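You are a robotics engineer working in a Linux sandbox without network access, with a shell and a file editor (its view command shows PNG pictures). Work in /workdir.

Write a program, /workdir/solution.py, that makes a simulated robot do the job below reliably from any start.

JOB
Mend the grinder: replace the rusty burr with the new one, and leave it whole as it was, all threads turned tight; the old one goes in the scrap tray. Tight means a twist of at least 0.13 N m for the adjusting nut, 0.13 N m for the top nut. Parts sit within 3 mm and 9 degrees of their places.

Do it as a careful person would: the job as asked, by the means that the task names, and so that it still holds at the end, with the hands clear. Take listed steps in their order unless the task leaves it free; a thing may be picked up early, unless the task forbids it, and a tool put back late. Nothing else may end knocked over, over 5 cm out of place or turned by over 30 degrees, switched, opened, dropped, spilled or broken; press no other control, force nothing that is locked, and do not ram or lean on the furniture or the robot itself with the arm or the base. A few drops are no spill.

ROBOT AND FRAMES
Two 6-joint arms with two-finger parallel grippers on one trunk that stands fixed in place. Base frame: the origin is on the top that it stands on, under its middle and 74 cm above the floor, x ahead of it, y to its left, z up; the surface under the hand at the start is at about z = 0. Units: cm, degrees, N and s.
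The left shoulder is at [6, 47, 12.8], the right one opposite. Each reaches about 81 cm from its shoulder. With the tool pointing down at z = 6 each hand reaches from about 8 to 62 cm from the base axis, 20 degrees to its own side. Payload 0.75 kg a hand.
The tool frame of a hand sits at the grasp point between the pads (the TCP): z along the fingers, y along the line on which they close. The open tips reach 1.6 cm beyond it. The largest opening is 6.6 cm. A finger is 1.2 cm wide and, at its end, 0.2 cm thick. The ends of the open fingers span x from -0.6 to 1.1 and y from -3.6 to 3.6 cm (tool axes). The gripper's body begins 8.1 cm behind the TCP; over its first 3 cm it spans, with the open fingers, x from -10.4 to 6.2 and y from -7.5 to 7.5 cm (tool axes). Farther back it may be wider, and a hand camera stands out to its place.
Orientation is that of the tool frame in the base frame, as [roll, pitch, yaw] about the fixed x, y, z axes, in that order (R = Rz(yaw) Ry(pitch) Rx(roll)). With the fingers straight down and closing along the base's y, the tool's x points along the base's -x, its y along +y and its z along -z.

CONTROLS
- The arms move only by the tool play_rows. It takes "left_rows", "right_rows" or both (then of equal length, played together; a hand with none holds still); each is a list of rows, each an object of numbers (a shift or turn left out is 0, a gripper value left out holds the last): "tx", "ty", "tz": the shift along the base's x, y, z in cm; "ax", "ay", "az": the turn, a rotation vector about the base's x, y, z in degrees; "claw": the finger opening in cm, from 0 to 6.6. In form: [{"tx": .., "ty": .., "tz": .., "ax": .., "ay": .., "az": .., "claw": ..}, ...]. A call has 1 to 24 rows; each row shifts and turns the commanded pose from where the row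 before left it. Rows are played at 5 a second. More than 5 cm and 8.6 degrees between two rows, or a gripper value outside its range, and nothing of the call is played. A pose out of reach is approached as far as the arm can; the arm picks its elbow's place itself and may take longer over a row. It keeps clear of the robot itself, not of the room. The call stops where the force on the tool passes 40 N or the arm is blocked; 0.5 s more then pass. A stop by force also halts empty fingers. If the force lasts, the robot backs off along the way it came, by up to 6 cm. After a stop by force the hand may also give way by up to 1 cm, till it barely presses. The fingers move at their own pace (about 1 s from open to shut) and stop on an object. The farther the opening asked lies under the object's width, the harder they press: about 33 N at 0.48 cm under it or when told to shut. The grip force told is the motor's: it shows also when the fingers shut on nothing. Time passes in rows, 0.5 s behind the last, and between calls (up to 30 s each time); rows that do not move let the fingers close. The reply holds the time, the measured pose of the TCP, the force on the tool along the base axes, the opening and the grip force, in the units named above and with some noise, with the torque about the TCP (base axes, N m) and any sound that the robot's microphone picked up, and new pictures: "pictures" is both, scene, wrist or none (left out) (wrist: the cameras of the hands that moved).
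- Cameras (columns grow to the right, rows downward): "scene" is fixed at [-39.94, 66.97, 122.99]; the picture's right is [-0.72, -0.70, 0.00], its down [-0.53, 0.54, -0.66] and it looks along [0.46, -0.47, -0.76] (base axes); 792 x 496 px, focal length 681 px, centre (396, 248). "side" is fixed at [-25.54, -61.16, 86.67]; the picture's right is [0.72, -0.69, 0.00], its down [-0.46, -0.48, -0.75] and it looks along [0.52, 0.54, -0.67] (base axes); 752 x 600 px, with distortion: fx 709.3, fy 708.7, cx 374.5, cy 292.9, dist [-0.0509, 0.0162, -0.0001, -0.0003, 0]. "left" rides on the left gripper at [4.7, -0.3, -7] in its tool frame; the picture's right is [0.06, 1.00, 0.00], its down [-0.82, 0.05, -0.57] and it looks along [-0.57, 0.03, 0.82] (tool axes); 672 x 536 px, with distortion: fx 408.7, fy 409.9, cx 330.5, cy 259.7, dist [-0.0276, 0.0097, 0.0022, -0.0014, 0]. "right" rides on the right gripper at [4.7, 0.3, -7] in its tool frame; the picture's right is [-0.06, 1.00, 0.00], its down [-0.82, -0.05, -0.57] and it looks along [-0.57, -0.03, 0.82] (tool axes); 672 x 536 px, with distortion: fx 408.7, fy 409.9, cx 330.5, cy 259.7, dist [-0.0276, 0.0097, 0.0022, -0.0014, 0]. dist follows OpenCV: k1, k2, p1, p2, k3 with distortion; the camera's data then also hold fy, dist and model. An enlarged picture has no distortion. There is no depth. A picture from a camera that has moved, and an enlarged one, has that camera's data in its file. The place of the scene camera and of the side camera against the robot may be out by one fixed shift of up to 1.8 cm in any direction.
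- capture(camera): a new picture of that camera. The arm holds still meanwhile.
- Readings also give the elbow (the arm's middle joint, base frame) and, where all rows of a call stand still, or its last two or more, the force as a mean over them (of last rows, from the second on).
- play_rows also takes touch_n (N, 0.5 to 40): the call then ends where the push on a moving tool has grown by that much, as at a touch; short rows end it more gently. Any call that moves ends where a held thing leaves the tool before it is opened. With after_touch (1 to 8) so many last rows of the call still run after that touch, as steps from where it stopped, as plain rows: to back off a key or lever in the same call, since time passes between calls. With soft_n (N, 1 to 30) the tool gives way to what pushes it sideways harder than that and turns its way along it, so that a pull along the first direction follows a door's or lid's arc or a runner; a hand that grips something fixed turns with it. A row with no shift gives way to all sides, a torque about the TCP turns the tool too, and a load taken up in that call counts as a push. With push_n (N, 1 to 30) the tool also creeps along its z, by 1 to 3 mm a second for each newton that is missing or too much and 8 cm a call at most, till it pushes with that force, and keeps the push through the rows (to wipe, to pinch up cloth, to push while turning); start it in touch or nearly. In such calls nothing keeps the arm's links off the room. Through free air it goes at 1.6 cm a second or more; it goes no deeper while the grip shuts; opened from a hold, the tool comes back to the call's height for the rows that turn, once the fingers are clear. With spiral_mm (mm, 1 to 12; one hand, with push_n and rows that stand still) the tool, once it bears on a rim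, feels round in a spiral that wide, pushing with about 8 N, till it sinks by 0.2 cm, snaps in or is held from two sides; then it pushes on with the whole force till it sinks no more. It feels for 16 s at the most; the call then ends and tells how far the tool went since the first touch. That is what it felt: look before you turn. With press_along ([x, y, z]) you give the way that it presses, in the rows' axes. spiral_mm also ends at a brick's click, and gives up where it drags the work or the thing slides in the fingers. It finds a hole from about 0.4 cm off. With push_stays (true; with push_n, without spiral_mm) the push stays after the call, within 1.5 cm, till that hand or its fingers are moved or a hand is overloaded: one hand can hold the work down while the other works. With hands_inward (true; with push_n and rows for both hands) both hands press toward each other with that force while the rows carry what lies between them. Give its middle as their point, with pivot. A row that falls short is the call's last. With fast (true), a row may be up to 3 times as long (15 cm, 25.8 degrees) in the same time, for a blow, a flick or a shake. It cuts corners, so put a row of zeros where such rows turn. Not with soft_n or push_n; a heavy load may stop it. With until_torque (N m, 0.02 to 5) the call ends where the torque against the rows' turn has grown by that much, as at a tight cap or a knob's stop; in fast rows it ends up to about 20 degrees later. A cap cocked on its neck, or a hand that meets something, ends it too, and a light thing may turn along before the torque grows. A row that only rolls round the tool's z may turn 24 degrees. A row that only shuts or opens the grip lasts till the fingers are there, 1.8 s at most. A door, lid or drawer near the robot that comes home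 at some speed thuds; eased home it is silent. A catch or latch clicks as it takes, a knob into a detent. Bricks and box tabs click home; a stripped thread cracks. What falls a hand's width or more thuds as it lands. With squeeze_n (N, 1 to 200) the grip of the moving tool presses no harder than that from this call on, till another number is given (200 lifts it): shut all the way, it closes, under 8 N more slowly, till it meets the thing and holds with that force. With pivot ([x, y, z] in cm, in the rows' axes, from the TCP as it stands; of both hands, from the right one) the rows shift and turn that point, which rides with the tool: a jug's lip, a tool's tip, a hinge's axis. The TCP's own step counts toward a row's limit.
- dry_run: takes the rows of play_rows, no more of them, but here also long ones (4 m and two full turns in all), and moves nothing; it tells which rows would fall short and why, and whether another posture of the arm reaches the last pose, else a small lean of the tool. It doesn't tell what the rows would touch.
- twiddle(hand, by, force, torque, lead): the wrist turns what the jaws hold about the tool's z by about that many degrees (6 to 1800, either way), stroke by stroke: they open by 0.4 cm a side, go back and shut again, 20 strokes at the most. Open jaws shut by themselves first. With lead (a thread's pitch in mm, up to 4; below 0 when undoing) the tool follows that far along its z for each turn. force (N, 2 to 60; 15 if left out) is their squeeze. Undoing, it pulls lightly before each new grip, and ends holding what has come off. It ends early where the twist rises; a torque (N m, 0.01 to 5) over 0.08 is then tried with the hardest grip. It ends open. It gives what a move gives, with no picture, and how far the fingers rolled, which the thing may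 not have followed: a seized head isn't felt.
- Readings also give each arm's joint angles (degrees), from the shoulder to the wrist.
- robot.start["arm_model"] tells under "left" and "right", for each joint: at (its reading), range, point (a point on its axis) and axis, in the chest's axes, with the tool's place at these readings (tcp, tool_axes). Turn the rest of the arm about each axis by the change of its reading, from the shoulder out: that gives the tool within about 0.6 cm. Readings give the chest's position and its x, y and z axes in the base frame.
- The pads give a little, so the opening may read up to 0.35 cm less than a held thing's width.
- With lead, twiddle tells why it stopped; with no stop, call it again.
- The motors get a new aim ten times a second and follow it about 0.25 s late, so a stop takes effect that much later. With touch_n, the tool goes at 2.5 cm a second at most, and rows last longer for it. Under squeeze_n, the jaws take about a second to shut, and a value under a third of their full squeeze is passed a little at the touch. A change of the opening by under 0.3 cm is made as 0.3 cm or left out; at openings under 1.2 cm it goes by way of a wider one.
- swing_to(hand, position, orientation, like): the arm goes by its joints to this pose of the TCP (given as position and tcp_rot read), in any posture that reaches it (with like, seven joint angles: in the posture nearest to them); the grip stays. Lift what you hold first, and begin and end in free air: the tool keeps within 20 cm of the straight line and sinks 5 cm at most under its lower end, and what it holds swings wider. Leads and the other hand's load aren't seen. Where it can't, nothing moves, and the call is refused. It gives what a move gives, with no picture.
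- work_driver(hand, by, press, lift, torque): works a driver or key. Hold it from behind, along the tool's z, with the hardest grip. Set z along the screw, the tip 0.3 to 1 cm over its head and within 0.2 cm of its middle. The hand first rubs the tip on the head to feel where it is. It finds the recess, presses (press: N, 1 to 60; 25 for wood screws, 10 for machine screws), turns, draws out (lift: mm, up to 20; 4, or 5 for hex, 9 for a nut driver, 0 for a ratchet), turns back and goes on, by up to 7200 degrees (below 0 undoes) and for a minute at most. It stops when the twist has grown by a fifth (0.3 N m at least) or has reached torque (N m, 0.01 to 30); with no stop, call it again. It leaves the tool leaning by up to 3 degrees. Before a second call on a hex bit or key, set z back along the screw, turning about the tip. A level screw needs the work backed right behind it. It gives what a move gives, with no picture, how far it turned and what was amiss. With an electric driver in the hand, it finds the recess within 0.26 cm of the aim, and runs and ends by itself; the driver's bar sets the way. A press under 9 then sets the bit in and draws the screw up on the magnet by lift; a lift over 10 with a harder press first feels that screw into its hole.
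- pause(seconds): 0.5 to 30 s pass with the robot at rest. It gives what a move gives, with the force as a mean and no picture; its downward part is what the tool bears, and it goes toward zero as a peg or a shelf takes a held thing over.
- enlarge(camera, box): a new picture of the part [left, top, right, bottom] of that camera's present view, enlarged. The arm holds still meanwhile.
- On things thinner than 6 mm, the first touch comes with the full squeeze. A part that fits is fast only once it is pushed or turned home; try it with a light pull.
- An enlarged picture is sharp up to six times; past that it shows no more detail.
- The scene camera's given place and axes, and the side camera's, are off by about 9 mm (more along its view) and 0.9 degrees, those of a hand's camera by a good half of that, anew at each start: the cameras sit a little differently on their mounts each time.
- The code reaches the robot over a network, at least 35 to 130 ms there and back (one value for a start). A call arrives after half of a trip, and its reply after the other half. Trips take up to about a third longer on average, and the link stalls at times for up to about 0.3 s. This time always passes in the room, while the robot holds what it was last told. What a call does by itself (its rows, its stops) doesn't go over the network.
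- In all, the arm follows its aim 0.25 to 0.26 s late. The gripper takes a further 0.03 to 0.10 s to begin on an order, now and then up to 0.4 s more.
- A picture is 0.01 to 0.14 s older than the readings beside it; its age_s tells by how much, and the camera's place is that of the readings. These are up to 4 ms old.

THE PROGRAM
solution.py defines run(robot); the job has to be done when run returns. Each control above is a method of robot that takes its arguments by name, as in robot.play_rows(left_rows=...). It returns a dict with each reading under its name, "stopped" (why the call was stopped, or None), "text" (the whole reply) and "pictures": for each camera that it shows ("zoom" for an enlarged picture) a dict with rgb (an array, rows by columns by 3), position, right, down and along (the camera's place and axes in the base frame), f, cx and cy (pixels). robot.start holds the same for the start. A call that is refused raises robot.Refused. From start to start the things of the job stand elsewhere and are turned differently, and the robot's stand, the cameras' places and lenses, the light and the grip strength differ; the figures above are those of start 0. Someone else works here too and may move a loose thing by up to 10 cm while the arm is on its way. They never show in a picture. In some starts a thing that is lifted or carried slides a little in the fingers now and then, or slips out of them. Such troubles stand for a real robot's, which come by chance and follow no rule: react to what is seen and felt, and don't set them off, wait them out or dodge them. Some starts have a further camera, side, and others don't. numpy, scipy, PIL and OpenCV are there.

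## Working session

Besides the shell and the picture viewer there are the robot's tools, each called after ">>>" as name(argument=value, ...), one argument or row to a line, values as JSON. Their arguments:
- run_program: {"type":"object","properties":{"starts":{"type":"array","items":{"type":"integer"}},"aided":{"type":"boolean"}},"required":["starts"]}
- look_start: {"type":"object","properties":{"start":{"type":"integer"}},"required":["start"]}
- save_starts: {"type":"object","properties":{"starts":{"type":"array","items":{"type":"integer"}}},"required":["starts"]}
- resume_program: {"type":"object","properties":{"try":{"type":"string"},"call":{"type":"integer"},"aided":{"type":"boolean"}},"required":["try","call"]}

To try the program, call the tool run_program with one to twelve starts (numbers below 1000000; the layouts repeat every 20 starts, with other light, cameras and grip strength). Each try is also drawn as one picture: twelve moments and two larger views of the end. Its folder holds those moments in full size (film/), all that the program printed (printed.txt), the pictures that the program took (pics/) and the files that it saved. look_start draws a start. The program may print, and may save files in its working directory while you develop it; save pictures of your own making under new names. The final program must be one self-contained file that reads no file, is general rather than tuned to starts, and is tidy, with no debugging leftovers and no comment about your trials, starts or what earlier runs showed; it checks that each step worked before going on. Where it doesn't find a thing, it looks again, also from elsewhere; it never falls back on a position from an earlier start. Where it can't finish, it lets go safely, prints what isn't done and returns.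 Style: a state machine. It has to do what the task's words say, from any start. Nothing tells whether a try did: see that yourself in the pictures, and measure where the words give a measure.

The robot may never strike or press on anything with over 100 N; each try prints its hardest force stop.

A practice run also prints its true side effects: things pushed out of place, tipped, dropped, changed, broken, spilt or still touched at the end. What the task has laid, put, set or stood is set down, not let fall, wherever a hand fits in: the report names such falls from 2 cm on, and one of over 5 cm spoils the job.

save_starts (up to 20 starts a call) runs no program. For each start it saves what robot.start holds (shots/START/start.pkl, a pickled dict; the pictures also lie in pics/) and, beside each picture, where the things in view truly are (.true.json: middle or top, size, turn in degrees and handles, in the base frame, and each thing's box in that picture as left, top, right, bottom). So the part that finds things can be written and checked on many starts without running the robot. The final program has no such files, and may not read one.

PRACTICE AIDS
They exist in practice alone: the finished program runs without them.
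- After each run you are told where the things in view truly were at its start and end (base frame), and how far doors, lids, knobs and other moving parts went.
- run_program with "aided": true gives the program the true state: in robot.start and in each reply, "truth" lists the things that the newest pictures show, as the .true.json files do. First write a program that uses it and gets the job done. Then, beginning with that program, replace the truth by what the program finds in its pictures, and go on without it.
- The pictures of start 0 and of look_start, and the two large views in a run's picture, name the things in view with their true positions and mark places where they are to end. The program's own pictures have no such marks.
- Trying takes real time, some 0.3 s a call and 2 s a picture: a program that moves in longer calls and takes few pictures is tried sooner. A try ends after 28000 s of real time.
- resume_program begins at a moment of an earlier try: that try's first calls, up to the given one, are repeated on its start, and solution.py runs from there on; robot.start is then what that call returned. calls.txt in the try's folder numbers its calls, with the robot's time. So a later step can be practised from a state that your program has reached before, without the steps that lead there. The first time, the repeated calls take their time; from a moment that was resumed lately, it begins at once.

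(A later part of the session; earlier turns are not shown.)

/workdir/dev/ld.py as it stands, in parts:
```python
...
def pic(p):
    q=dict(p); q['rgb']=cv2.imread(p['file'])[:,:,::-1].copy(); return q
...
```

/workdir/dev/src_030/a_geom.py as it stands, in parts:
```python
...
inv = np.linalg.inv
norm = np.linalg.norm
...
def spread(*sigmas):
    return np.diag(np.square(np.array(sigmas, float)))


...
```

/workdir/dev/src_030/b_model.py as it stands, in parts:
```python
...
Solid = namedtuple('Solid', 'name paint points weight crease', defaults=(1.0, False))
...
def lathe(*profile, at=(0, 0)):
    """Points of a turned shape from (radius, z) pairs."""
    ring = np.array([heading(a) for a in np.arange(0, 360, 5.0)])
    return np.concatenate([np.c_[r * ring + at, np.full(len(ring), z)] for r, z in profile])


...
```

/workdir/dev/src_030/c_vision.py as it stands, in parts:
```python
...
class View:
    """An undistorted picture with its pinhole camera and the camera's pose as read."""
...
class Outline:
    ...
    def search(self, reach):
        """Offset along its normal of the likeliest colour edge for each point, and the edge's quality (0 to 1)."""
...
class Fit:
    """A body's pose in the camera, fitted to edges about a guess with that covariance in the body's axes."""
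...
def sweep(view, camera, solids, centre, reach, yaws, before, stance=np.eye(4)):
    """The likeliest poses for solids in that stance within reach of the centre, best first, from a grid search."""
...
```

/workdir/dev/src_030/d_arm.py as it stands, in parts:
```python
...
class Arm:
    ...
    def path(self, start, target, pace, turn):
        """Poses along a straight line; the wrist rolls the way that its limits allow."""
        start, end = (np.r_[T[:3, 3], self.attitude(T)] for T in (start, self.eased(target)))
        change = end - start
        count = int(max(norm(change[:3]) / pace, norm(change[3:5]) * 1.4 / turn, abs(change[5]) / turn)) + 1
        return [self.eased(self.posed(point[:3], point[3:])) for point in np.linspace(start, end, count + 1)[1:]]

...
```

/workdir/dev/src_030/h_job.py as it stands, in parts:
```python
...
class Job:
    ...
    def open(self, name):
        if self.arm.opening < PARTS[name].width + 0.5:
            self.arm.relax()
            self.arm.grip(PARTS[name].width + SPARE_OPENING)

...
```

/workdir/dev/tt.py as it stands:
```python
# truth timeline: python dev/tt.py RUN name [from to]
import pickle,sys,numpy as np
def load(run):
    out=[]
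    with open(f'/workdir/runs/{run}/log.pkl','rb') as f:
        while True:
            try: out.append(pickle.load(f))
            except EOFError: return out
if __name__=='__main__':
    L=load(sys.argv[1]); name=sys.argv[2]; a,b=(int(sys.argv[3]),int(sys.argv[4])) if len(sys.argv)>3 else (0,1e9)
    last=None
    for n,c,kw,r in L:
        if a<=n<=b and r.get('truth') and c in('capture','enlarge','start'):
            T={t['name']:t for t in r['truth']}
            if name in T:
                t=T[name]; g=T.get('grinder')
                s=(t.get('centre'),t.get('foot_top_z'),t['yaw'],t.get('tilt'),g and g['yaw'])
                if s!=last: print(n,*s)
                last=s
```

```bash
cd /workdir && cat dev/pv.py; cat src/c_vision.py; python - <<'P'
import sys; sys.path.insert(0,'dev')
from tt import load
L=load('031_start607')
for n,c,kw,r in L[1232:1252]:
    T={t['name']:t for t in r.get('truth') or []}
    t=T.get('top nut')
    print(n,c,r.get('left_position'),r.get('left_tcp_rot'),r.get('left_opening'),r.get('left_wrist_force'),t and (t['centre'],t['foot_top_z'],t['tilt']),r.get('stopped') or '',r.get('sound') or '')
P
```

```text
# python dev/pv.py cols w run:n ...
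import sys; sys.path.insert(0,'/workdir/dev')
from gm import *
ims=[];C={}
for a in sys.argv[3:]:
    run,n=a.split(':'); L=C.setdefault(run,None) or load('/workdir/runs/'+run); C[run]=L
    p=list(L[int(n)][3]['pictures'].values())[0]; ims.append(draw(View(pic(p)),None))
sheet(ims,int(sys.argv[1]),int(sys.argv[2]))
# ---------------------------------------------------------------- outline tracking

def log_colour(rgb):
    """Brightness and two hue channels; shading and colour cast only add to them."""
    r, g, b = np.moveaxis(np.log(np.asarray(rgb, np.float32) + 10), -1, 0)
    return np.stack([(r + g + b) / 4, 1.6 * (r - g), 1.1 * (g - b)], -1)


class View:
    """An undistorted picture with its pinhole camera and the camera's pose as read."""

    def __init__(self, picture):
        rgb = np.ascontiguousarray(picture['rgb'])
        self.size = np.array(rgb.shape[1::-1])
        self.f = picture['f']
        self.centre = np.array([picture['cx'], picture['cy']]) - 0.5
        if 'dist' in picture:
            ideal = np.array([[self.f, 0, self.centre[0]], [0, self.f, self.centre[1]], [0, 0, 1]])
            real = ideal.copy()
            real[1, 1] = picture['fy']
            maps = cv2.initUndistortRectifyMap(real, np.array(picture['dist'], float), None, ideal,
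                                               rgb.shape[1::-1], cv2.CV_32FC1)
            rgb = cv2.remap(rgb, *maps, cv2.INTER_CUBIC, borderMode=cv2.BORDER_REPLICATE)
        self.rgb = rgb.astype(np.float32)
        u, _, v = np.linalg.svd(np.c_[picture['right'], picture['down'], picture['along']])
        self.read = np.eye(4)
        self.read[:3, :3] = u @ v
        self.read[:3, 3] = picture['position']
        self.levels = {}

    def project(self, points):
        """Pixels of points given in the camera's frame."""
        return self.f * points[..., :2] / np.maximum(points[..., 2:], 0.3) + self.centre

    def inside(self, pixels, margin=0):
        return np.all((pixels >= margin) & (pixels <= self.size - 1 - margin), -1)

    def sample(self, pixels):
        p = pixels.astype(np.float32)
        return cv2.remap(self.rgb, p[..., 0], p[..., 1], cv2.INTER_LINEAR, borderMode=cv2.BORDER_REPLICATE)

    def box_round(self, point, half):
        """A box of the picture's shape, half as high as that, round a point given in the camera's frame."""
        half = self.size * min(half / self.size[1], 0.5)
        middle = np.clip(self.project(point), half, self.size - half)
        return [int(edge) for edge in (*(middle - half), *(middle + half))]

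    def on_level(self, camera, pixels, z):
        """Where the rays through the pixels meet the level z, for that camera pose."""
        p = np.asarray(pixels, float)
        rays = np.concatenate([(p - self.centre) / self.f, np.ones_like(p[..., :1])], -1) @ camera[:3, :3].T
        return camera[:3, 3] + rays * (z - camera[2, 3]) / np.minimum(rays[..., 2:], -1e-3)

    def reduced(self, scale):
        """At that scale: the colours, less the cast that the table shows, and the edges across eight directions."""
        if scale not in self.levels:
            small = cv2.resize(self.rgb, None, fx=scale, fy=scale, interpolation=cv2.INTER_AREA)
            colour = cv2.GaussianBlur(log_colour(small).astype(np.float32), (0, 0), 0.9)
            down, right = np.gradient(colour, axis=(0, 1))
            total = np.hypot(norm(down, axis=2), norm(right, axis=2)) + 1e-6
            slopes = [norm(c * right + s * down, axis=2) for c, s in map(heading, np.arange(8) * 22.5)]
            edges = [cv2.dilate(d / (d + 0.02) * (d / total) ** 6, np.ones((2, 2))) for d in slopes]
            casts = np.r_[(colour - log_colour(PAINT['table'])).reshape(-1, 3), np.zeros((1, 3))]
            cast = np.median(casts[norm(casts * (0.5, 1, 1), axis=1) < 0.3], 0)
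            self.levels = {scale: (colour - cast, np.array(edges, np.float32))}
        return self.levels[scale]


def back_to_front(shape, pose):
    """The solids of a body with that pose in the camera. Its level faces do not show from the side."""
    elevation = -pose[:3, 2] @ pose[:3, 3] / norm(pose[:3, 3])
    shown = [solid for solid in shape if np.ptp(solid.points[:, 2]) or not -0.2 < elevation < 0.5]
    return shown if elevation > 0 else shown[::-1]


class Outline:
    """Points on the visible outlines of bodies, each given as (solids, pose in the camera), back to front."""

    def __init__(self, view, bodies, traced=None, spacing=5.0):
        solids = [(b, solid) for b, body in enumerate(bodies) for solid in back_to_front(*body)]
        layers = np.zeros(view.size[::-1], np.uint8)
        samples = []
        for k, (b, solid) in enumerate(solids):
            seen = apply(bodies[b][1], solid.points)
            pixels = view.project(seen)
            hull = cv2.convexHull(pixels.astype(np.float32), returnPoints=False)[:, 0]
            cv2.fillConvexPoly(layers, np.round(pixels[hull] * 8).astype(np.int32), k + 1, shift=3)
            if not solid.weight or (traced is not None and b not in traced):
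                continue
            after = np.roll(hull, -1)
            along = pixels[after] - pixels[hull]
            length = norm(along, axis=1) + 1e-9
            ends = np.cumsum(length)
            arc = np.arange(spacing / 2, ends[-1], spacing)
            e = np.searchsorted(ends, arc)
            i, j, t = hull[e], after[e], 1 - (ends[e] - arc) / length[e]
            at = pixels[i] + t[:, None] * along[e]
            t = t * seen[i, 2] / (t * seen[i, 2] + (1 - t) * seen[j, 2])
            points = solid.points[i] + t[:, None] * (solid.points[j] - solid.points[i])
            normal = np.c_[along[e, 1], -along[e, 0]] / length[e, None]
            samples.append(np.c_[np.full(len(e), k), points, at, normal, i, j, t][view.inside(at, 5)])
        rows = np.concatenate(samples) if samples else np.zeros((0, 11))
        own, at, normal = rows[:, 0].astype(int) + 1, rows[:, 4:6], rows[:, 6:8]

        def layer(offset):
            p = np.clip(np.round(at + offset * normal).astype(int), 0, view.size - 1)
            return layers[p[:, 1], p[:, 0]]

        paints = log_colour([PAINT['table']] + [PAINT[s.paint] for _, s in solids])
        step = paints[layer(2.5)] - paints[own]
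        crease = np.array([False] + [s.crease for _, s in solids])[own]
        keep = (layer(-1.5) <= own) & (layer(-3.5) <= own) & (layer(2.5) < own) & (layer(4) < own)
        keep &= crease | (norm(step, axis=1) > 0.05)
        own, rows = own[keep] - 1, rows[keep]
        self.view, self.layers, self.solids, self.rows = view, layers, solids, rows
        self.points, self.pixels, self.normal, self.step = rows[:, 1:4], rows[:, 4:6], rows[:, 6:8], step[keep]
        self.body = np.array([b for b, _ in solids])[own]
        self.weight = np.array([s.weight for _, s in solids], float)[own]
        self.paint = np.array([s.paint for _, s in solids])[own]

    def search(self, reach):
        """Offset along its normal of the likeliest colour edge for each point, and the edge's quality (0 to 1)."""
        count = len(self.pixels)
        if not count:
            return np.zeros(0), np.zeros(0)
        offsets = np.arange(-reach - 3, reach + 3.01, 0.5)
        line = self.pixels[:, None] + offsets[None, :, None] * self.normal[:, None]
        tangent = self.normal[:, None, ::-1] * [1, -1]
        profile = np.mean([self.view.sample(line + s * tangent) for s in (-2, -1, 0, 1, 2)], 0)
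        slope = ndimage.gaussian_filter1d(profile, 1.8, axis=1, order=1) * 2
        change = ndimage.gaussian_filter1d(log_colour(profile), 1.8, axis=1, order=1) * 2
        strength = norm(change, axis=2)
        size = norm(self.step, axis=1)
        agree = np.einsum('nkc,nc->nk', change, self.step) / (strength * size[:, None] + 1e-6)
        trust = np.clip(size / 0.7, 0, 1)[:, None]
        strength *= 1 - trust + trust * np.clip(0.25 + agree, 0, 1)
        strength *= self.view.inside(line, 1)
        score = np.sqrt(strength) * np.exp(-0.5 * (offsets / (1.2 * reach)) ** 2)
        peak = np.zeros(score.shape, bool)
        peak[:, 6:-6] = (strength[:, 6:-6] >= strength[:, 5:-7]) & (strength[:, 6:-6] > strength[:, 7:-5])
        best = np.clip(np.argmax(score * peak, 1), 6, len(offsets) - 7)
        n = np.arange(count)
        quality = np.clip((strength[n, best] - 0.012) / 0.04, 0, 1) * peak[n, best]
        window = best[:, None] + np.arange(-4, 5)
        ridge = np.einsum('nkc,nc->nk', slope[n[:, None], window], slope[n, best])
        top = 1 + np.argmax(ridge[:, 1:-1], 1)
        a, b, c = (ridge[n, top + d] for d in (-1, 0, 1))
        fine = np.clip(0.5 * (a - c) / np.minimum(a - 2 * b + c, -1e-6), -1, 1)
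        return offsets[best + top - 4] + 0.5 * fine, quality


class Fit:
    """A body's pose in the camera, fitted to edges about a guess with that covariance in the body's axes."""

    def __init__(self, view, solids, guess, covariance, reach, behind=(), before=()):
        prior = inv(covariance)
        self.view, self.solids, self.pose, self.support = view, solids, guess, 0.0
        self.outline, self.hit = None, np.zeros(0, bool)
        self.information = np.zeros((6, 6))
        state = np.zeros(6)
        reaches = [reach]
        while reaches[-1] > 3:
            reaches.append(max(3, reaches[-1] * 0.6))
        for reach in reaches + [2.5]:
            outline = Outline(view, [*behind, (solids, self.pose), *before], traced=[len(behind)])
            if len(outline.pixels) < 8:
                return
            offset, quality = outline.search(reach)
            target = outline.pixels + offset[:, None] * outline.normal

            def misfit(x):
                seen = view.project(apply(guess @ frame(x[:3], x[3:]), outline.points))
                return np.sum((seen - target) * outline.normal, 1)

            slopes = jacobian(misfit, state)
            noise = max(1.5, reach / 2)
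            for scale in np.array([0.6, 0.4, 0.3, 0.25, 0.2]) * reach:
                miss = misfit(state)
                weight = outline.weight * quality / (1 + (miss / scale) ** 2) / noise ** 2
                information = slopes.T @ (weight[:, None] * slopes)
                state = state - np.linalg.solve(information + prior, slopes.T @ (weight * miss) + prior @ state)
            self.pose = guess @ frame(state[:3], state[3:])
        self.outline, self.information = outline, information
        self.hit = (np.abs(misfit(state)) < 1.0 + view.f / 1000) & (quality > 0.2)
        self.support = float(np.average(self.hit, weights=outline.weight))

    @property
    def shown(self):
        """The share of the outline that nothing hides."""
        return len(self.hit) / (len(Outline(self.view, [(self.solids, self.pose)]).pixels) + 1)

    @property
    def tint(self):
        """How much of the hue of its paints the picture has inside the hindmost body: about 1, or about 0."""
        if self.outline is None:
            return 0.0
        paints = [PAINT[solid.paint] for body, solid in self.outline.solids if body == 0]
        layers, table = self.outline.layers, log_colour(PAINT['table'])
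        inside = (layers > 0) & (layers <= len(paints))
        seen = (log_colour(self.view.rgb[inside]) - table)[:, 1:]
        due = (log_colour(paints) - table)[layers[inside] - 1, 1:]
        return np.sum(seen * due + 0.025) / (np.sum(due * due + 0.025) + 1e-6)


def likeness(colour, paint):
    """From 0 for the table's colour to 1 for the paint's."""
    away, off = (norm((colour - log_colour(PAINT[name])) * (0.5, 1, 1), axis=-1) for name in ('table', paint))
    return away / (away + off + 0.05)


def sweep(view, camera, solids, centre, reach, yaws, before, stance=np.eye(4)):
    """The likeliest poses for solids in that stance within reach of the centre, best first, from a grid search."""
    to_camera, size = inv(camera), radius_of(solids)
    middle = (0, 0, np.mean([solid.points[:, 2].mean() for solid in placed(solids, stance)]))
    covered = Outline(view, before, traced=[]).layers > 0
    tile = reach / (2 * int(reach / (0.4 * abs(camera[2, 3] - centre[2] - middle[2])) + 0.5) + 1)
    tiles = []
    for anchor in lattice(centre[:2], reach - tile, 2 * tile):
        seen = apply(to_camera, np.r_[anchor, centre[2]] + middle)
        if 3 < seen[2] < 65 and view.inside(view.project(seen), -10):
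            tiles.append((2.0 ** -max(0, int(np.log2(size / 30 * view.f / seen[2]))), seen[2], anchor))
    found = []
    for scale, depth, anchor in sorted(tiles, key=lambda t: t[0]):
        colour, edges = view.reduced(scale)
        step = 2 * depth / (view.f * scale)
        shifts = lattice((0, 0), tile, step)
        for yaw in yaws:
            pose = upright(*anchor, centre[2], yaw) @ stance
            outline = Outline(view, [(solids, to_camera @ pose)], spacing=3 / scale)
            if len(outline.pixels) < 12:
                continue
            pixels = view.project(apply(to_camera @ pose, outline.points) + (shifts @ to_camera[:3, :2].T)[:, None])
            column, row = np.moveaxis(np.clip(pixels, 0, view.size - 1).astype(int), -1, 0)
            weight = outline.weight * (view.inside(pixels) & ~covered[row, column])
            limit = np.array(colour.shape[1::-1]) - 1
            on, within = (np.clip((pixels + 0.5) * scale - d * outline.normal, 0, limit).astype(int) for d in (0, 2))
            direction = np.round(np.degrees(np.arctan2(*outline.normal.T[::-1])) / 22.5).astype(int) % 8
            score = edges[direction, on[..., 1], on[..., 0]]
            for paint in np.unique(outline.paint):
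                own = outline.paint == paint
                score[:, own] += likeness(colour[within[:, own, 1], within[:, own, 0]], paint)
            score = (score * weight).sum(1) / np.maximum(weight.sum(1), 0.6 * outline.weight.sum())
            found.append((score.max(), shifted(pose, (*shifts[score.argmax()], 0))))
    poses = []
    for _, pose in sorted(found, key=lambda f: -f[0]):
        if all(norm(apply(pose, (size, 0, 0)) - apply(other, (size, 0, 0))) > size / 3 for other in poses):
            poses.append(pose)
    return poses


def light(colours):
    return likeness(colours, 'black') < 0.35


def off_table(colours):
    """How these colours differ from that of the table, which most of the light ones show."""
    return colours - np.median([log_colour(PAINT['table']), *colours[light(colours)]], 0)


def red_patches(view, camera, level):
    """The area and the middle of each red patch, taken to lie on that level."""
    colour = log_colour(cv2.GaussianBlur(view.rgb, (0, 0), 1.5))
    mask = (colour[..., 1] / 1.6 - colour[..., 2] / 1.1 > 0.3).astype(np.uint8)
    count, labels = cv2.connectedComponents(cv2.morphologyEx(mask, cv2.MORPH_OPEN, np.ones((3, 3))))
    patches = []
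    for label in range(1, count):
        hull = cv2.convexHull(np.argwhere(labels == label)[:, ::-1].astype(np.float32))[:, 0]
        patch = cv2.moments(view.on_level(camera, hull, level)[:, :2].astype(np.float32))
        patches += [(patch['m00'], np.array([patch['m10'], patch['m01']]) / patch['m00'])] if patch['m00'] > 1 else []
    return patches


def best(fits, least=8):
    """The best supported of the fits that rest on enough outline points, or None."""
    return max((fit for fit in fits if len(fit.hit) >= least), key=lambda fit: fit.support, default=None)


def sound(fit, support):
    return fit is not None and fit.support >= support


1232 play_rows [22.14, 18.06, 6.74] [177.8, -0.7, 118.4] 3.98 [-0.3, -0.2, 1.7] ([21.7, 18.0, 1.0], [0.0, 2.0], 0)  
1233 capture None None None None ([21.7, 18.0, 1.0], [0.0, 2.0], 0)  
1234 play_rows [22.2, 17.94, 3.84] [177.8, -1.1, 118.9] 3.98 [0.8, -0.3, 0.9] ([21.7, 18.0, 1.0], [0.0, 2.0], 0)  
1235 play_rows [22.12, 17.9, 3.56] [178.0, -1.4, 119.1] 3.98 [-1.7, 2.7, 1.0] ([21.7, 18.0, 1.0], [0.0, 2.0], 0)  
1236 play_rows [22.22, 17.8, 3.75] [177.9, -1.0, 119.3] 3.98 [0.3, -0.1, -3.0] ([21.7, 18.0, 1.0], [0.0, 2.0], 0)  
1237 play_rows [22.34, 17.64, 3.3] [178.0, -0.2, 118.7] 3.98 [-0.3, 0.2, 1.5] ([21.7, 18.0, 1.0], [0.0, 2.0], 0)  
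1238 play_rows [22.21, 17.84, 2.75] [178.0, -1.1, 118.7] 3.98 [0.3, -0.3, 1.5] ([21.7, 18.0, 1.0], [0.0, 2.0], 0)  
1239 play_rows [22.26, 17.71, 2.25] [178.1, -0.4, 118.4] 3.98 [0.5, -0.4, 2.0] ([21.7, 18.0, 1.0], [0.0, 2.0], 0)  
1240 play_rows [22.17, 17.7, 1.75] [178.2, -0.4, 118.2] 3.98 [-0.2, 0.4, 1.4] ([21.7, 18.0, 1.0], [0.0, 2.0], 0)  
1241 capture None None None None ([21.7, 18.0, 1.0], [0.0, 2.0], 0)  
1242 play_rows [22.2, 17.7, 1.55] [178.4, -0.5, 119.8] 3.98 [-2.3, 1.8, 5.0] ([21.7, 18.0, 1.0], [0.0, 2.0], 0)  
1243 play_rows [22.22, 17.69, 1.54] [178.3, -0.5, 120.3] 3.98 [-2.0, 4.3, 8.3] ([21.7, 18.0, 1.0], [0.0, 2.0], 0)  
1244 play_rows [22.23, 17.69, 1.55] [178.3, -0.5, 120.4] 3.98 [-3.1, 1.3, 11.6] ([21.7, 18.0, 1.0], [0.0, 2.0], 0)  
1245 play_rows [22.23, 17.69, 1.55] [178.3, -0.5, 120.4] 3.98 [-1.0, 1.0, 11.4] ([21.7, 18.0, 1.0], [0.0, 2.0], 0)  
1246 play_rows [22.23, 17.69, 1.54] [178.3, -0.4, 120.4] 3.97 [-1.4, 0.3, 15.8] ([21.7, 18.0, 1.0], [0.0, 2.0], 0)  
1247 play_rows [22.23, 17.69, 1.55] [178.3, -0.4, 120.4] 3.97 [-2.0, 2.6, 12.3] ([21.7, 18.0, 1.0], [0.0, 2.0], 0)  
1248 play_rows [22.87, 18.08, 1.53] [177.7, -1.0, 121.0] 2.4 [-0.2, 5.6, 11.7] ([22.3, 18.4, 1.0], [0.0, 2.0], 0)  
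1249 play_rows [22.81, 18.32, 3.88] [177.5, -2.0, 121.7] 2.4 [1.6, 0.0, -4.2] ([22.2, 18.6, 3.4], [2.3, 4.4], 1)  
1250 capture None None None None ([22.2, 18.6, 3.4], [2.3, 4.4], 1)  
1251 play_rows [23.02, 18.37, 26.05] [177.1, -2.1, 123.3] 2.4 [-2.3, 2.7, -2.6] ([22.3, 18.6, 25.5], [24.5, 26.5], 1)  
```

```bash
cd /workdir && grep -n "def sheet" -A10 dev/gm.py; python dev/pv.py 3 560 031_start607:1233 031_start607:1241 031_start607:1250 031_start607:1255 031_start607:1259 031_start607:1274
```

```text
13:def sheet(ims,cols,w,out='/workdir/v/a.jpg',asp=.8):
14-    o=[]
15-    for im in ims:
16-        h=int(w*asp); s=min(w/im.shape[1],h/im.shape[0]); im=cv2.resize(im,None,fx=s,fy=s,interpolation=cv2.INTER_AREA)
17-        c=np.zeros((h,w,3),np.uint8); c[:im.shape[0],:im.shape[1]]=im[:h,:w]; o.append(c)
18-    while len(o)%cols: o.append(o[0]*0)
19-    cv2.imwrite(out,np.vstack([np.hstack(o[j:j+cols]) for j in range(0,len(o),cols)])[:,:,::-1],[1,90])
20-G0=dict(bw=6.8,bz0=.25,bz1=.7,xw=5.75,tw=6.5,tz0=6.4,tz1=6.8,hr=5.0,hz=9.7,cr=5.0,cz1=10.6,c2r=3.9,c2z=11.8,ar=2.06,nr=1.23,nz=18.7,kx=8.4,ky=0,kr=1.2,kz0=18.6,kz1=19.4,hub=1.25)
21-def gmodel(g):
22-    g=type('G',(),g)
23-    return [Solid('foot','wood',block((g.bw,g.bz0),(g.bw,g.bz1),corner=.25)),
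```

View /workdir/v/a.jpg

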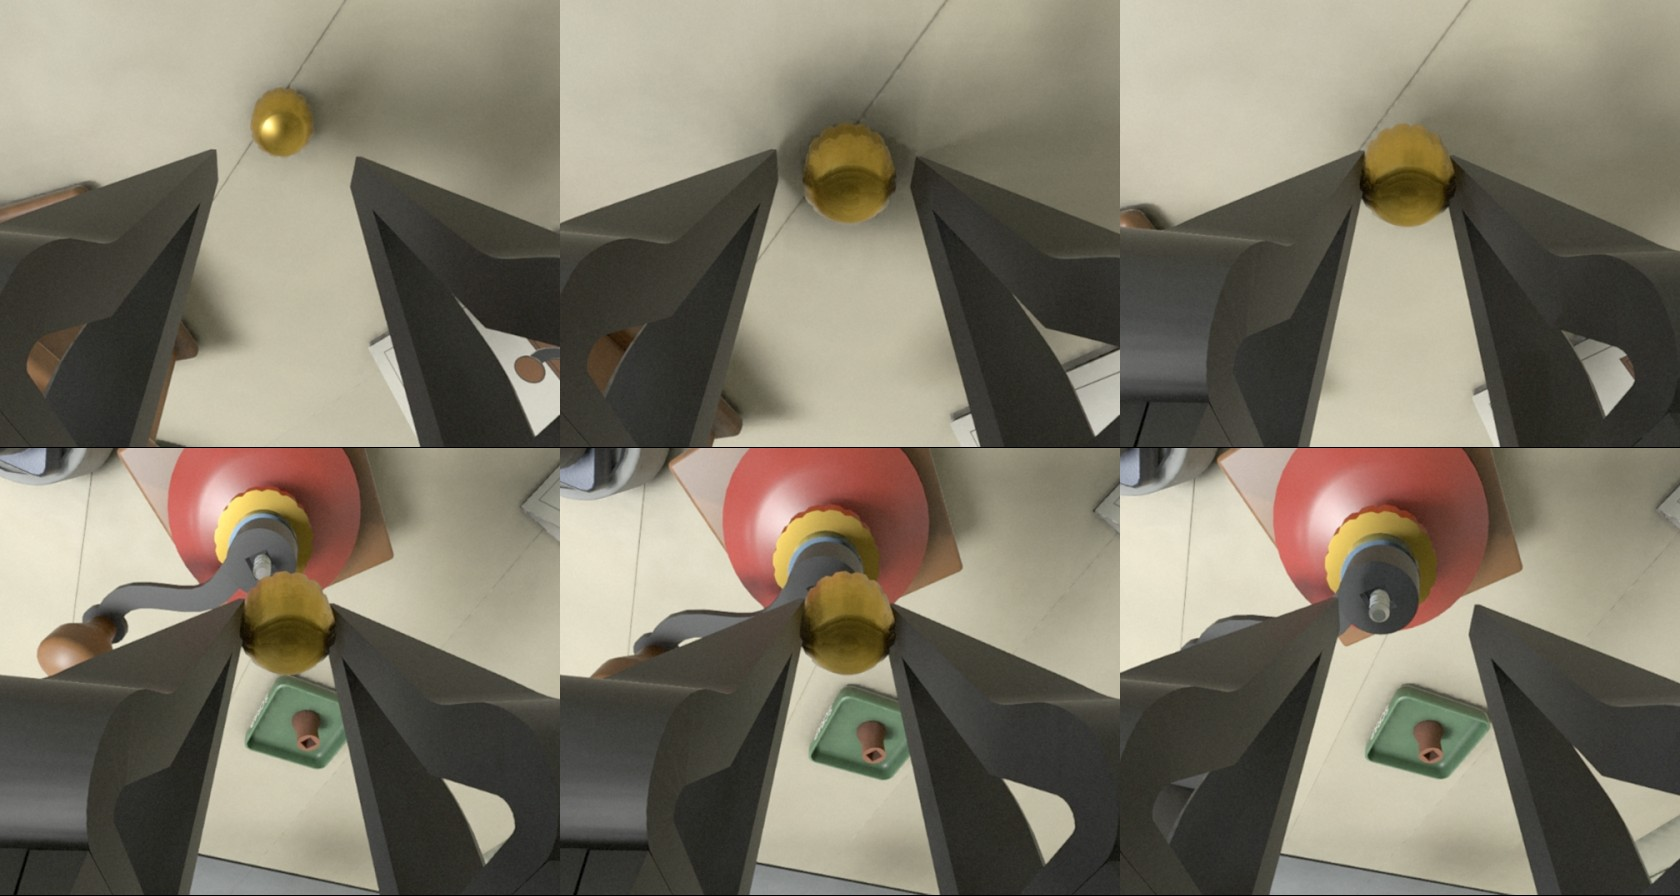

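```bash
cd /workdir; cat > dev/t43.py <<'P'
import sys,glob,os,re,collections; sys.path.insert(0,'dev')
import numpy as np
from tt import load
F=[];H=collections.defaultdict(list);bad=[];R=collections.defaultdict(list)
for d in sorted(glob.glob('runs/02[679]_*')+glob.glob('runs/031_*')):
    run=os.path.basename(d); L=load(run); state=None; lastcreep=None
    for line in open(d+'/log.txt'):
        w=line.split(); n=int(w[0])
        if w[2]=='==': state=w[3]; part=' '.join(w[4:])
        if w[2]=='close' and state=='pick_up':
            side='left' if 'left_rows' in L[n][2] else 'right'
            a,b=L[n-1][3],L[n][3]
            if side+'_position' in a: F.append((run,n,part,a[side+'_wrist_force'][2],np.linalg.norm(np.subtract(a[side+'_position'],b[side+'_position'])[:2])))
        if w[2].startswith('hold'):
            s=[float(x) for x in re.findall(r' (\d\.\d\d)/',line)]
            if s:
                H[part].append(max(s))
                if max(s)<0.6 or (w[2]=='hold!' and s[-1]<0.5): bad.append((run,n,state,part,w[2],s))
        if w[2]=='creep' and state=='fit_on' and w[3]=='False' and part=='top nut':
            T={t['name']:t for t in L[n][3].get('truth') or []}
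            if 'top nut' in T: R[T['top nut']['foot_top_z'][0]].append(float(w[5]))
f=np.array([x[3:] for x in F]); print(len(f),'force pct',np.percentile(f[:,0],[5,25,50,75,90,95,100]),'shift',np.percentile(f[:,1],[50,75,90,95,100]).round(2))
for x in F:
    if x[4]>0.3: print(x)
for k,v in H.items(): print(k,len(v),np.percentile(v,[0,2,10,50]).round(2))
for b in bad: print(b)
for k in sorted(R): print(k,len(R[k]),min(R[k]),np.median(R[k]),max(R[k]))
P
python dev/t43.py
```

```text
294 force pct [-2.8  -1.5  -0.6   1.1   1.77  2.3  13.5 ] shift [0.04 0.08 0.12 0.15 0.75]
('026_start206', 1176, 'top nut', 13.5, np.float64(0.44204072210600776))
('027_start313', 1092, 'top nut', 3.0, np.float64(0.5277309920783487))
('031_start607', 1248, 'top nut', 12.3, np.float64(0.7494664769020682))
top nut 204 [0.39 0.75 0.76 0.8 ]
crank 218 [0.71 0.75 0.81 0.9 ]
collar 244 [0.68 0.73 0.76 0.93]
adjusting nut 216 [0.73 0.75 0.76 0.79]
cover 205 [0.85 0.92 0.95 0.98]
rusty burr 157 [0.9  0.93 0.96 0.99]
burr 158 [0.49 0.53 0.65 0.76]
('026_start206', 664, 'park', 'burr', 'hold', [0.55, 0.55])
('027_start307', 645, 'pick_up', 'burr', 'hold', [0.53, 0.53])
('027_start314', 574, 'fit_on', 'burr', 'hold', [0.53, 0.56])
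('027_start314', 581, 'fit_on', 'burr', 'hold!', [0.56, 0.56, 0.57])
('029_start406', 611, 'pick_up', 'burr', 'hold', [0.53, 0.53])
('029_start407', 617, 'pick_up', 'burr', 'hold', [0.53, 0.53])
('029_start413', 561, 'pick_up', 'burr', 'hold', [0.56, 0.57])
('029_start415', 624, 'park', 'burr', 'hold', [0.55, 0.55])
('031_start607', 683, 'pick_up', 'burr', 'hold', [0.49, 0.49])
('031_start607', 1250, 'pick_up', 'top nut', 'hold', [0.26, 0.39])
('031_start607', 1255, 'fit_on', 'top nut', 'hold', [0.32, 0.44])
('031_start607', 1259, 'fit_on', 'top nut', 'hold!', [0.28, 0.46])
('031_start615', 708, 'park', 'burr', 'hold', [0.54, 0.56])
18.0 32 17.71 17.88 18.15
18.6 1 18.33 18.33 18.33
```

```bash
cd /workdir && grep swing_to runs/030_start510/calls.txt runs/030_start503/calls.txt runs/030_start500/calls.txt; ls runs/030_start510/pics | tail -5; ls runs/030_start510/pics | wc -l; grep -cE "capture|enlarge" runs/030_start510/calls.txt; wc -l runs/030_start510/calls.txt
cat > dev/t44.py <<'P'
import sys,glob,os,re,collections; sys.path.insert(0,'dev')
import numpy as np
R=collections.defaultdict(list)
rest={'burr':8.2,'cover':10.3,'adjusting nut':15.1,'collar':15.1,'crank':16.0,'top nut':18.0}
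for d in sorted(glob.glob('runs/02[79]_*')+glob.glob('runs/031_*')):
    for line in open(d+'/log.txt'):
        w=line.split()
        if w[2]=='==': state=w[3]; part=' '.join(w[4:]); last=None
        if w[2]=='creep' and state=='fit_on': last=float(w[w.index('to')+1])
        if w[2]=='gauge' and state=='fit_on' and last: R[part].append(last-rest[part])
for k,v in R.items(): print(k,len(v),np.sort(v)[[0,len(v)//2,-3,-2,-1]].round(2))
P
python dev/t44.py
```

```text
runs/030_start510/calls.txt:549 623.4 s swing_to
runs/030_start510/calls.txt:676 784.6 s swing_to
runs/030_start510/calls.txt:985 1080.8 s swing_to
runs/030_start510/calls.txt:1322 1407.4 s swing_to
runs/030_start503/calls.txt:436 512.0 s swing_to
runs/030_start503/calls.txt:899 925.3 s swing_to
runs/030_start500/calls.txt:555 673.9 s swing_to
982_left.png
983_left.json
983_left.png
984_zoom.json
984_zoom.png
410
201
1682 runs/030_start510/calls.txt
burr 29 [-0.01  0.03  0.06  0.06  0.06]
cover 29 [-0.06  0.02  0.1   0.1   0.17]
adjusting nut 29 [-0.03  0.01  0.08  0.09  0.13]
collar 29 [-0.01  0.02  0.05  0.07  0.07]
crank 28 [-0.03  0.03  0.05  0.06  0.09]
top nut 28 [-0.29 -0.12  0.11  0.15  0.33]
```

```bash
cd /workdir && ls runs/030_start510/pics | grep png | sort -n | awk -F_ '$1>1255 && $1<1345' | tr '\n' ' '; python - <<'P'
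import sys,glob,os; sys.path.insert(0,'/workdir/dev')
import cv2,numpy as np
fs=sorted((int(os.path.basename(f).split('_')[0]),f) for f in glob.glob('/workdir/runs/030_start510/pics/*.png'))
fs=[(n,f) for n,f in fs if n<=1335][-6:]
o=[]
for n,f in fs:
    im=cv2.resize(cv2.imread(f),(520,415)); cv2.putText(im,str(n),(5,25),0,0.9,(0,0,255),2); o.append(im)
cv2.imwrite('/workdir/v/a.jpg',np.vstack([np.hstack(o[:3]),np.hstack(o[3:])]))
P
```

```text
1274_left.png 1280_left.png 1288_left.png 1293_left.png 1297_left.png 1298_left.png 1302_left.png 1303_left.png 1304_zoom.png 1321_left.png 1327_left.png 1334_left.png 1339_left.png 1344_left.png 
```

View /workdir/v/a.jpg

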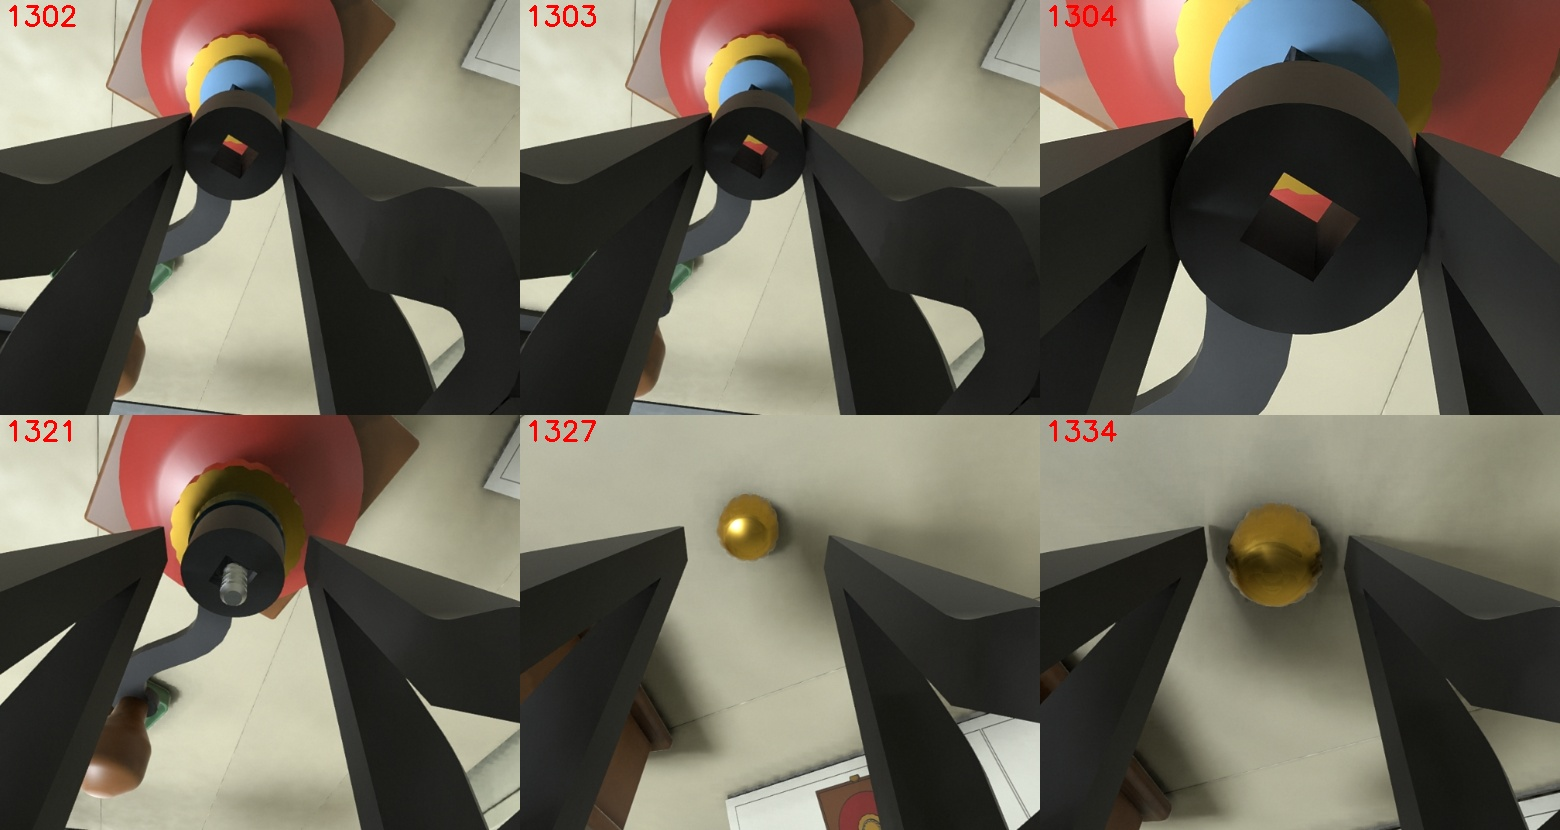

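```bash
cd /workdir && cat > dev/pp.py <<'P'
# python dev/pp.py RUN from count : sheet of a run's own pictures
import sys,glob,os
import cv2,numpy as np
fs=sorted((int(os.path.basename(f).split('_')[0]),f) for f in glob.glob('/workdir/runs/%s/pics/*.png'%sys.argv[1]))
fs=[(n,f) for n,f in fs if n>=int(sys.argv[2])][:int(sys.argv[3])]
o=[]
for n,f in fs:
    im=cv2.resize(cv2.imread(f),(380,303)); cv2.putText(im,str(n),(5,25),0,0.8,(0,0,255),2); o.append(im)
while len(o)%4: o.append(o[0]*0)
cv2.imwrite('/workdir/v/a.jpg',np.vstack([np.hstack(o[k:k+4]) for k in range(0,len(o),4)]))
P
python dev/pp.py 030_start510 1339 12; sed -n 1,4p runs/030_start510/calls.txt; grep -n "" runs/030_start510/calls.txt | sed -n 1360,1378p | tr '\n' ';'
```

```text
1 4.1 s play_rows
2 4.9 s play_rows
3 5.0 s capture
4 7.7 s play_rows
1360:1360 1447.2 s play_rows;1361:1361 1448.6 s play_rows;1362:1362 1452.2 s play_rows;1363:1363 1452.3 s capture;1364:1364 1453.5 s play_rows;1365:1365 1457.2 s play_rows;1366:1366 1458.0 s play_rows;1367:1367 1459.0 s play_rows;1368:1368 1462.7 s play_rows;1369:1369 1462.8 s capture;1370:1370 1464.1 s play_rows;1371:1371 1468.1 s play_rows;1372:1372 1469.0 s play_rows;1373:1373 1470.0 s play_rows;1374:1374 1473.6 s play_rows;1375:1375 1473.7 s capture;1376:1376 1474.7 s play_rows;1377:1377 1475.5 s play_rows;1378:1378 1476.5 s play_rows;
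```

View /workdir/v/a.jpg

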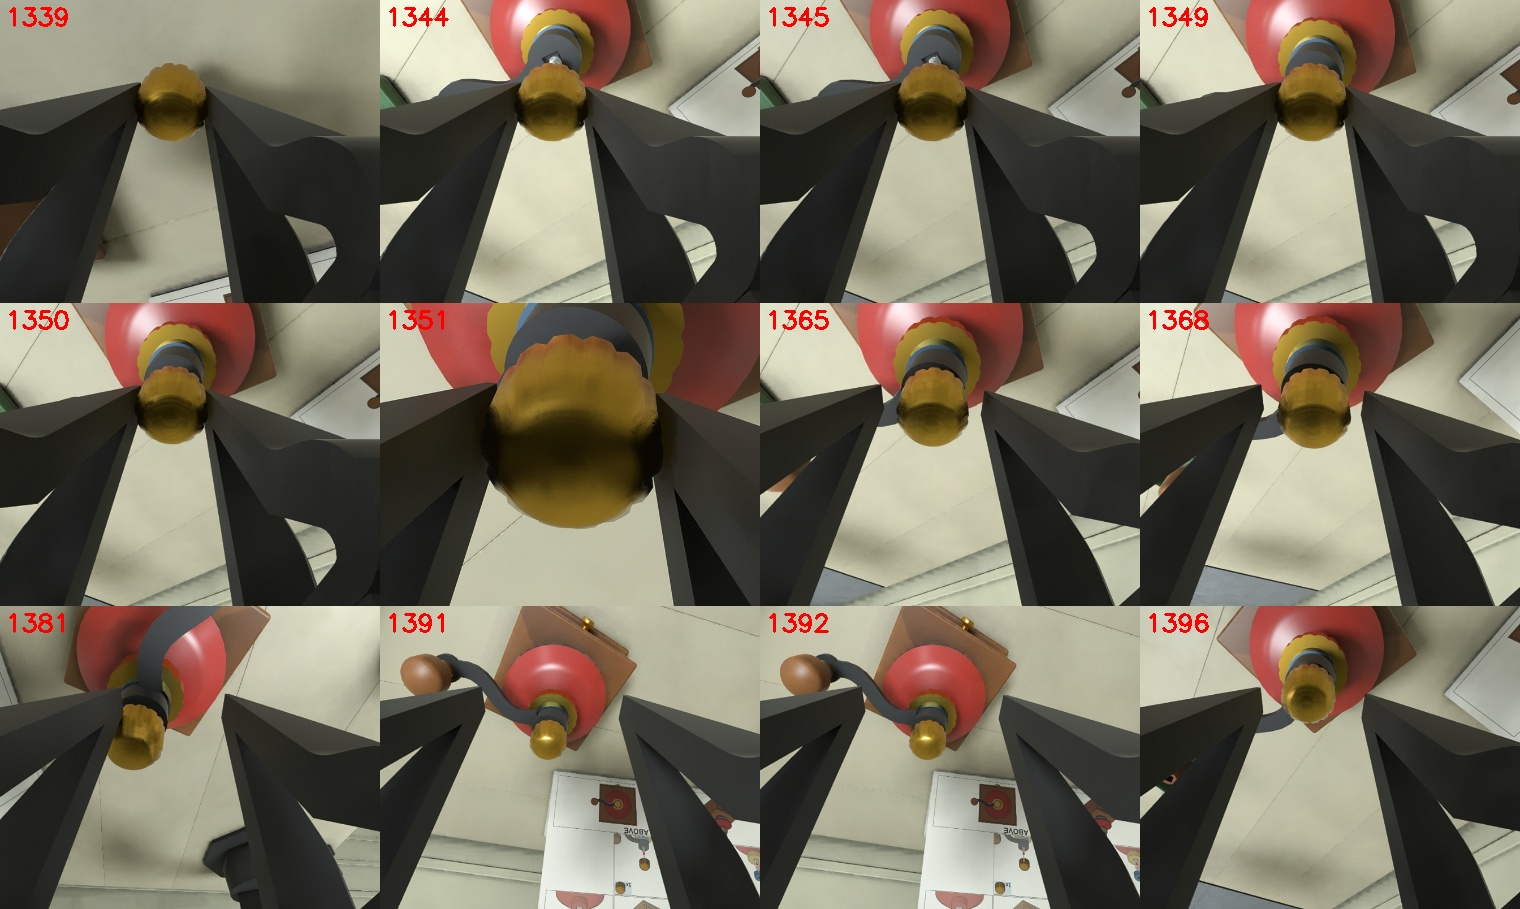

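```bash
cd /workdir && sed -n 1303,1330p runs/030_start510/calls.txt | tr '\n' ';'; echo; python - <<'P'
import json,numpy as np,glob,os
fs=sorted((int(os.path.basename(f).split('_')[0]),f) for f in glob.glob('/workdir/runs/030_start510/pics/*left.json'))
M=np.array([[0.06,1,0],[-0.82,0.05,-0.57],[-0.57,0.03,0.82]]).T
for n,f in fs:
    if 1345<n<1460:
        j=json.load(open(f)); R=np.c_[j['right'],j['down'],j['along']]@np.linalg.inv(M)
        print(n,(np.array(j['position'])-R@[4.7,-.3,-7]).round(2),R[:,2].round(3),round(np.degrees(np.arctan2(-R[1,0],-R[0,0]))),j.get('age_s'))
P
```

```text
1303 1390.4 s play_rows;1304 1391.4 s play_rows;1305 1391.5 s capture;1306 1392.4 s play_rows;1307 1393.7 s play_rows;1308 1393.8 s capture;1309 1394.7 s play_rows;1310 1395.5 s play_rows;1311 1396.3 s play_rows;1312 1397.2 s play_rows;1313 1398.0 s play_rows;1314 1398.8 s play_rows;1315 1399.8 s play_rows;1316 1400.8 s play_rows;1317 1401.6 s play_rows;1318 1402.5 s play_rows;1319 1403.3 s play_rows;1320 1406.0 s play_rows;1321 1406.2 s capture;1322 1407.4 s swing_to;1323 1408.4 s play_rows;1324 1409.2 s play_rows;1325 1410.0 s play_rows;1326 1410.8 s play_rows;1327 1411.7 s play_rows;1328 1411.8 s dry_run;1329 1412.8 s play_rows;1330 1416.0 s play_rows;
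1349 [31.45  4.42 20.89] [ 0.04  -0.036 -1.   ] -44 0.095
1350 [31.45  4.42 20.86] [ 0.039 -0.035 -1.   ] -44 0.094
1365 [31.28  4.45 19.76] [ 0.1   -0.094 -0.992] -45 0.104
1368 [31.21  4.37 19.61] [ 0.094 -0.102 -0.992] -58 0.119
1381 [30.27  4.5  20.96] [-0.039  0.024 -1.   ] 99 0.111
1391 [26.63  4.57 25.79] [ 0.015 -0.02  -1.001] 12 0.122
1392 [26.63  4.57 25.79] [ 0.015 -0.02  -1.001] 12 0.119
1396 [31.59  5.1  22.57] [ 0.023 -0.027 -1.001] -59 0.114
1401 [31.57  4.93 19.97] [ 0.016 -0.022 -1.001] -58 0.114
1414 [31.44  4.77 20.07] [ 0.013 -0.023 -1.001] 101 0.119
1424 [31.28  4.91 19.65] [ 0.01  -0.015 -1.001] 101 0.103
1430 [31.32  4.86 19.57] [ 0.014 -0.018 -1.001] 101 0.123
1436 [31.25  4.96 19.51] [ 0.011 -0.02  -1.001] 101 0.107
1444 [31.32  4.8  19.82] [ 0.004 -0.013 -1.001] 101 0.109
```

```bash
cd /workdir && cat > dev/t45.py <<'P'
import sys,glob,os,re,collections; sys.path.insert(0,'dev')
import numpy as np
R=collections.defaultdict(list)
for d in sorted(glob.glob('runs/02[79]_*')+glob.glob('runs/031_*')):
    for line in open(d+'/log.txt'):
        w=line.split()
        if w[2]=='==': state=w[3]; part=' '.join(w[4:]); zs=[]
        if w[2]=='spot' and state=='pick_up': zs.append(float(re.search(r'roll \S+ \[([^\]]*)\]',line).group(1).split()[2]))
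        if w[2]=='close' and state=='pick_up': R[part].append(zs[-2:])
for k,v in R.items(): v=np.array(v); print(k,len(v),'far',v[:,0].mean().round(2),v[:,0].std().round(2),'near',v[:,1].mean().round(2),v[:,1].std().round(2))
P
python dev/t45.py; cat dev/sub.py; cat dev/allmock.sh; sed -n 1,200p dev/t20.py | head -40
```

```text
rusty burr 26 far 0.04 0.1 near 0.03 0.1
burr 32 far 0.04 0.1 near 0.03 0.1
cover 29 far -0.01 0.08 near -0.01 0.07
adjusting nut 30 far 0.03 0.1 near 0.04 0.1
collar 29 far 0.08 0.08 near 0.07 0.08
crank 37 far 0.0 0.07 near -0.02 0.08
top nut 28 far -0.32 0.08 near -0.15 0.06
def sub(f,a,b):
    f='/workdir/src/'+f if '/' not in f else f
    s=open(f).read(); assert s.count(a)==1,(f,a,s.count(a)); open(f,'w').write(s.replace(a,b))
cd /workdir; mkdir -p v/mock
for s in "$@"; do echo $s; done | xargs -P2 -I{} sh -c 'timeout 900 python dev/mock.py {} > v/mock/{}.txt 2>&1'
# run the built solution.py on the mock
import sys; n=int(sys.argv[1])
exec(open('/workdir/dev/mock.py').read().split("if __name__")[0])
os.makedirs('/tmp/mk',exist_ok=True); os.chdir('/tmp/mk'); os.system('rm -f log.pkl')
ns={}; exec(open('/workdir/solution.py').read(),ns); ns['run'](Mock(n))
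```

```bash
cd /workdir && sed -n 1,12p dev/gm.py; cat dev/ld.py; cat > dev/t46.py <<'P'
import sys,glob,os,re; sys.path.insert(0,'dev')
from gm import *
def shape(k): return [Solid('hole','black',lathe((0.35,-0.01)),1,True),Solid('cap','brass',lathe((k,0),(k,1.28),(0.98,1.76),(0.45,1.99)))]
out=[]
for d in sorted(glob.glob('/workdir/runs/029_*')+glob.glob('/workdir/runs/031_*')):
    L=load(d); ns=[]
    for line in open(d+'/log.txt'):
        w=line.split()
        if w[2]=='==': state=w[3]; part=' '.join(w[4:])
        if w[2]=='spot' and state=='pick_up' and part=='top nut': ns.append(int(w[0]))
    row=[]
    for n in ns[-2:]:
        r=L[n][3]; v=View(pic(list(r['pictures'].values())[0])); t=[t for t in r['truth'] if t['name']=='top nut'][0]
        g=sweep(v,v.read,shape(1.25),np.r_[t['centre'][:2],0],3,[0],[])[0]
        f=Fit(v,shape(1.25),inv(v.read)@g,spread(1,1,1,4,4,10),14)
        fs=[Fit(v,shape(k),f.pose,spread(1,1,1,.5,.5,10),8) for k in (1.25,1.23,1.21)]
        row+=[(inv(fs[0].pose)@x.pose)[2,3] for x in fs[1:]]+[x.support for x in fs]
    out.append(row)
print(np.median(out,0).round(2).reshape(2,-1))
P
python dev/t46.py
```

```text
import sys; sys.path.insert(0,'/workdir/dev')
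from ld import *
for f in ('a_geom','b_model','c_vision'): exec(open(f'/workdir/src/{f}.py').read())
def draw(view,bodies,k=1.0,fit=None,gamma=.7):
    im=cv2.resize((255*(view.rgb.clip(0,255)/255)**gamma).astype(np.uint8),None,fx=k,fy=k,interpolation=cv2.INTER_CUBIC)
    if bodies:
        o=Outline(view,bodies)
        for p in o.pixels: cv2.circle(im,tuple(np.round(((p+.5)*k-.5)*8).astype(int).tolist()),6,(0,255,255),-1,cv2.LINE_AA,3)
    for f in ([] if fit is None else fit if isinstance(fit,list) else [fit]):
      if f.outline is not None:
        for p,h in zip(f.outline.pixels,f.hit): cv2.circle(im,tuple(np.round(((p+.5)*k-.5)*8).astype(int).tolist()),7,(0,255,0) if h else (255,0,255),-1,cv2.LINE_AA,3)
    return im
import pickle,glob,json,os,cv2,numpy as np
from scipy.spatial.transform import Rotation as Rot
np.set_printoptions(precision=3,suppress=True,linewidth=170)
def load(run):
    """list of (n,name,kw,reply); replies with pictures get 'file' entries"""
    L=[]
    with open(f'{run}/log.pkl','rb') as f:
        while True:
            try: L.append(pickle.load(f))
            except EOFError: break
    files=sorted(glob.glob(f'{run}/pics/*.png'),key=lambda f:int(os.path.basename(f).split('_')[0]))
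    by={}
    for f in files: by.setdefault(os.path.basename(f)[:-4].split('_')[1],[]).append(f)
    for c,fs in by.items():
        rs=[r['pictures'][c] for n,name,kw,r in L if c in r['pictures']]
        for p,f in zip(rs[::-1],fs[::-1]): p['file']=f
    last={}
    for n,name,kw,r in L:
        if 'left_position' in r: last=r
        r['state']=last
    return L
def pic(p):
    q=dict(p); q['rgb']=cv2.imread(p['file'])[:,:,::-1].copy(); return q
def toolT(r,side):
    T=np.eye(4); T[:3,:3]=Rot.from_euler('xyz',r[side+'_tcp_rot'],degrees=True).as_matrix(); T[:3,3]=r[side+'_position']; return T
def camT(p):
    T=np.eye(4); U,_,V=np.linalg.svd(np.c_[p['right'],p['down'],p['along']]); T[:3,:3]=U@V; T[:3,3]=p['position']; return T
[[0.2  0.39 0.86 0.88 0.87]
 [0.08 0.14 0.76 0.76 0.73]]
```

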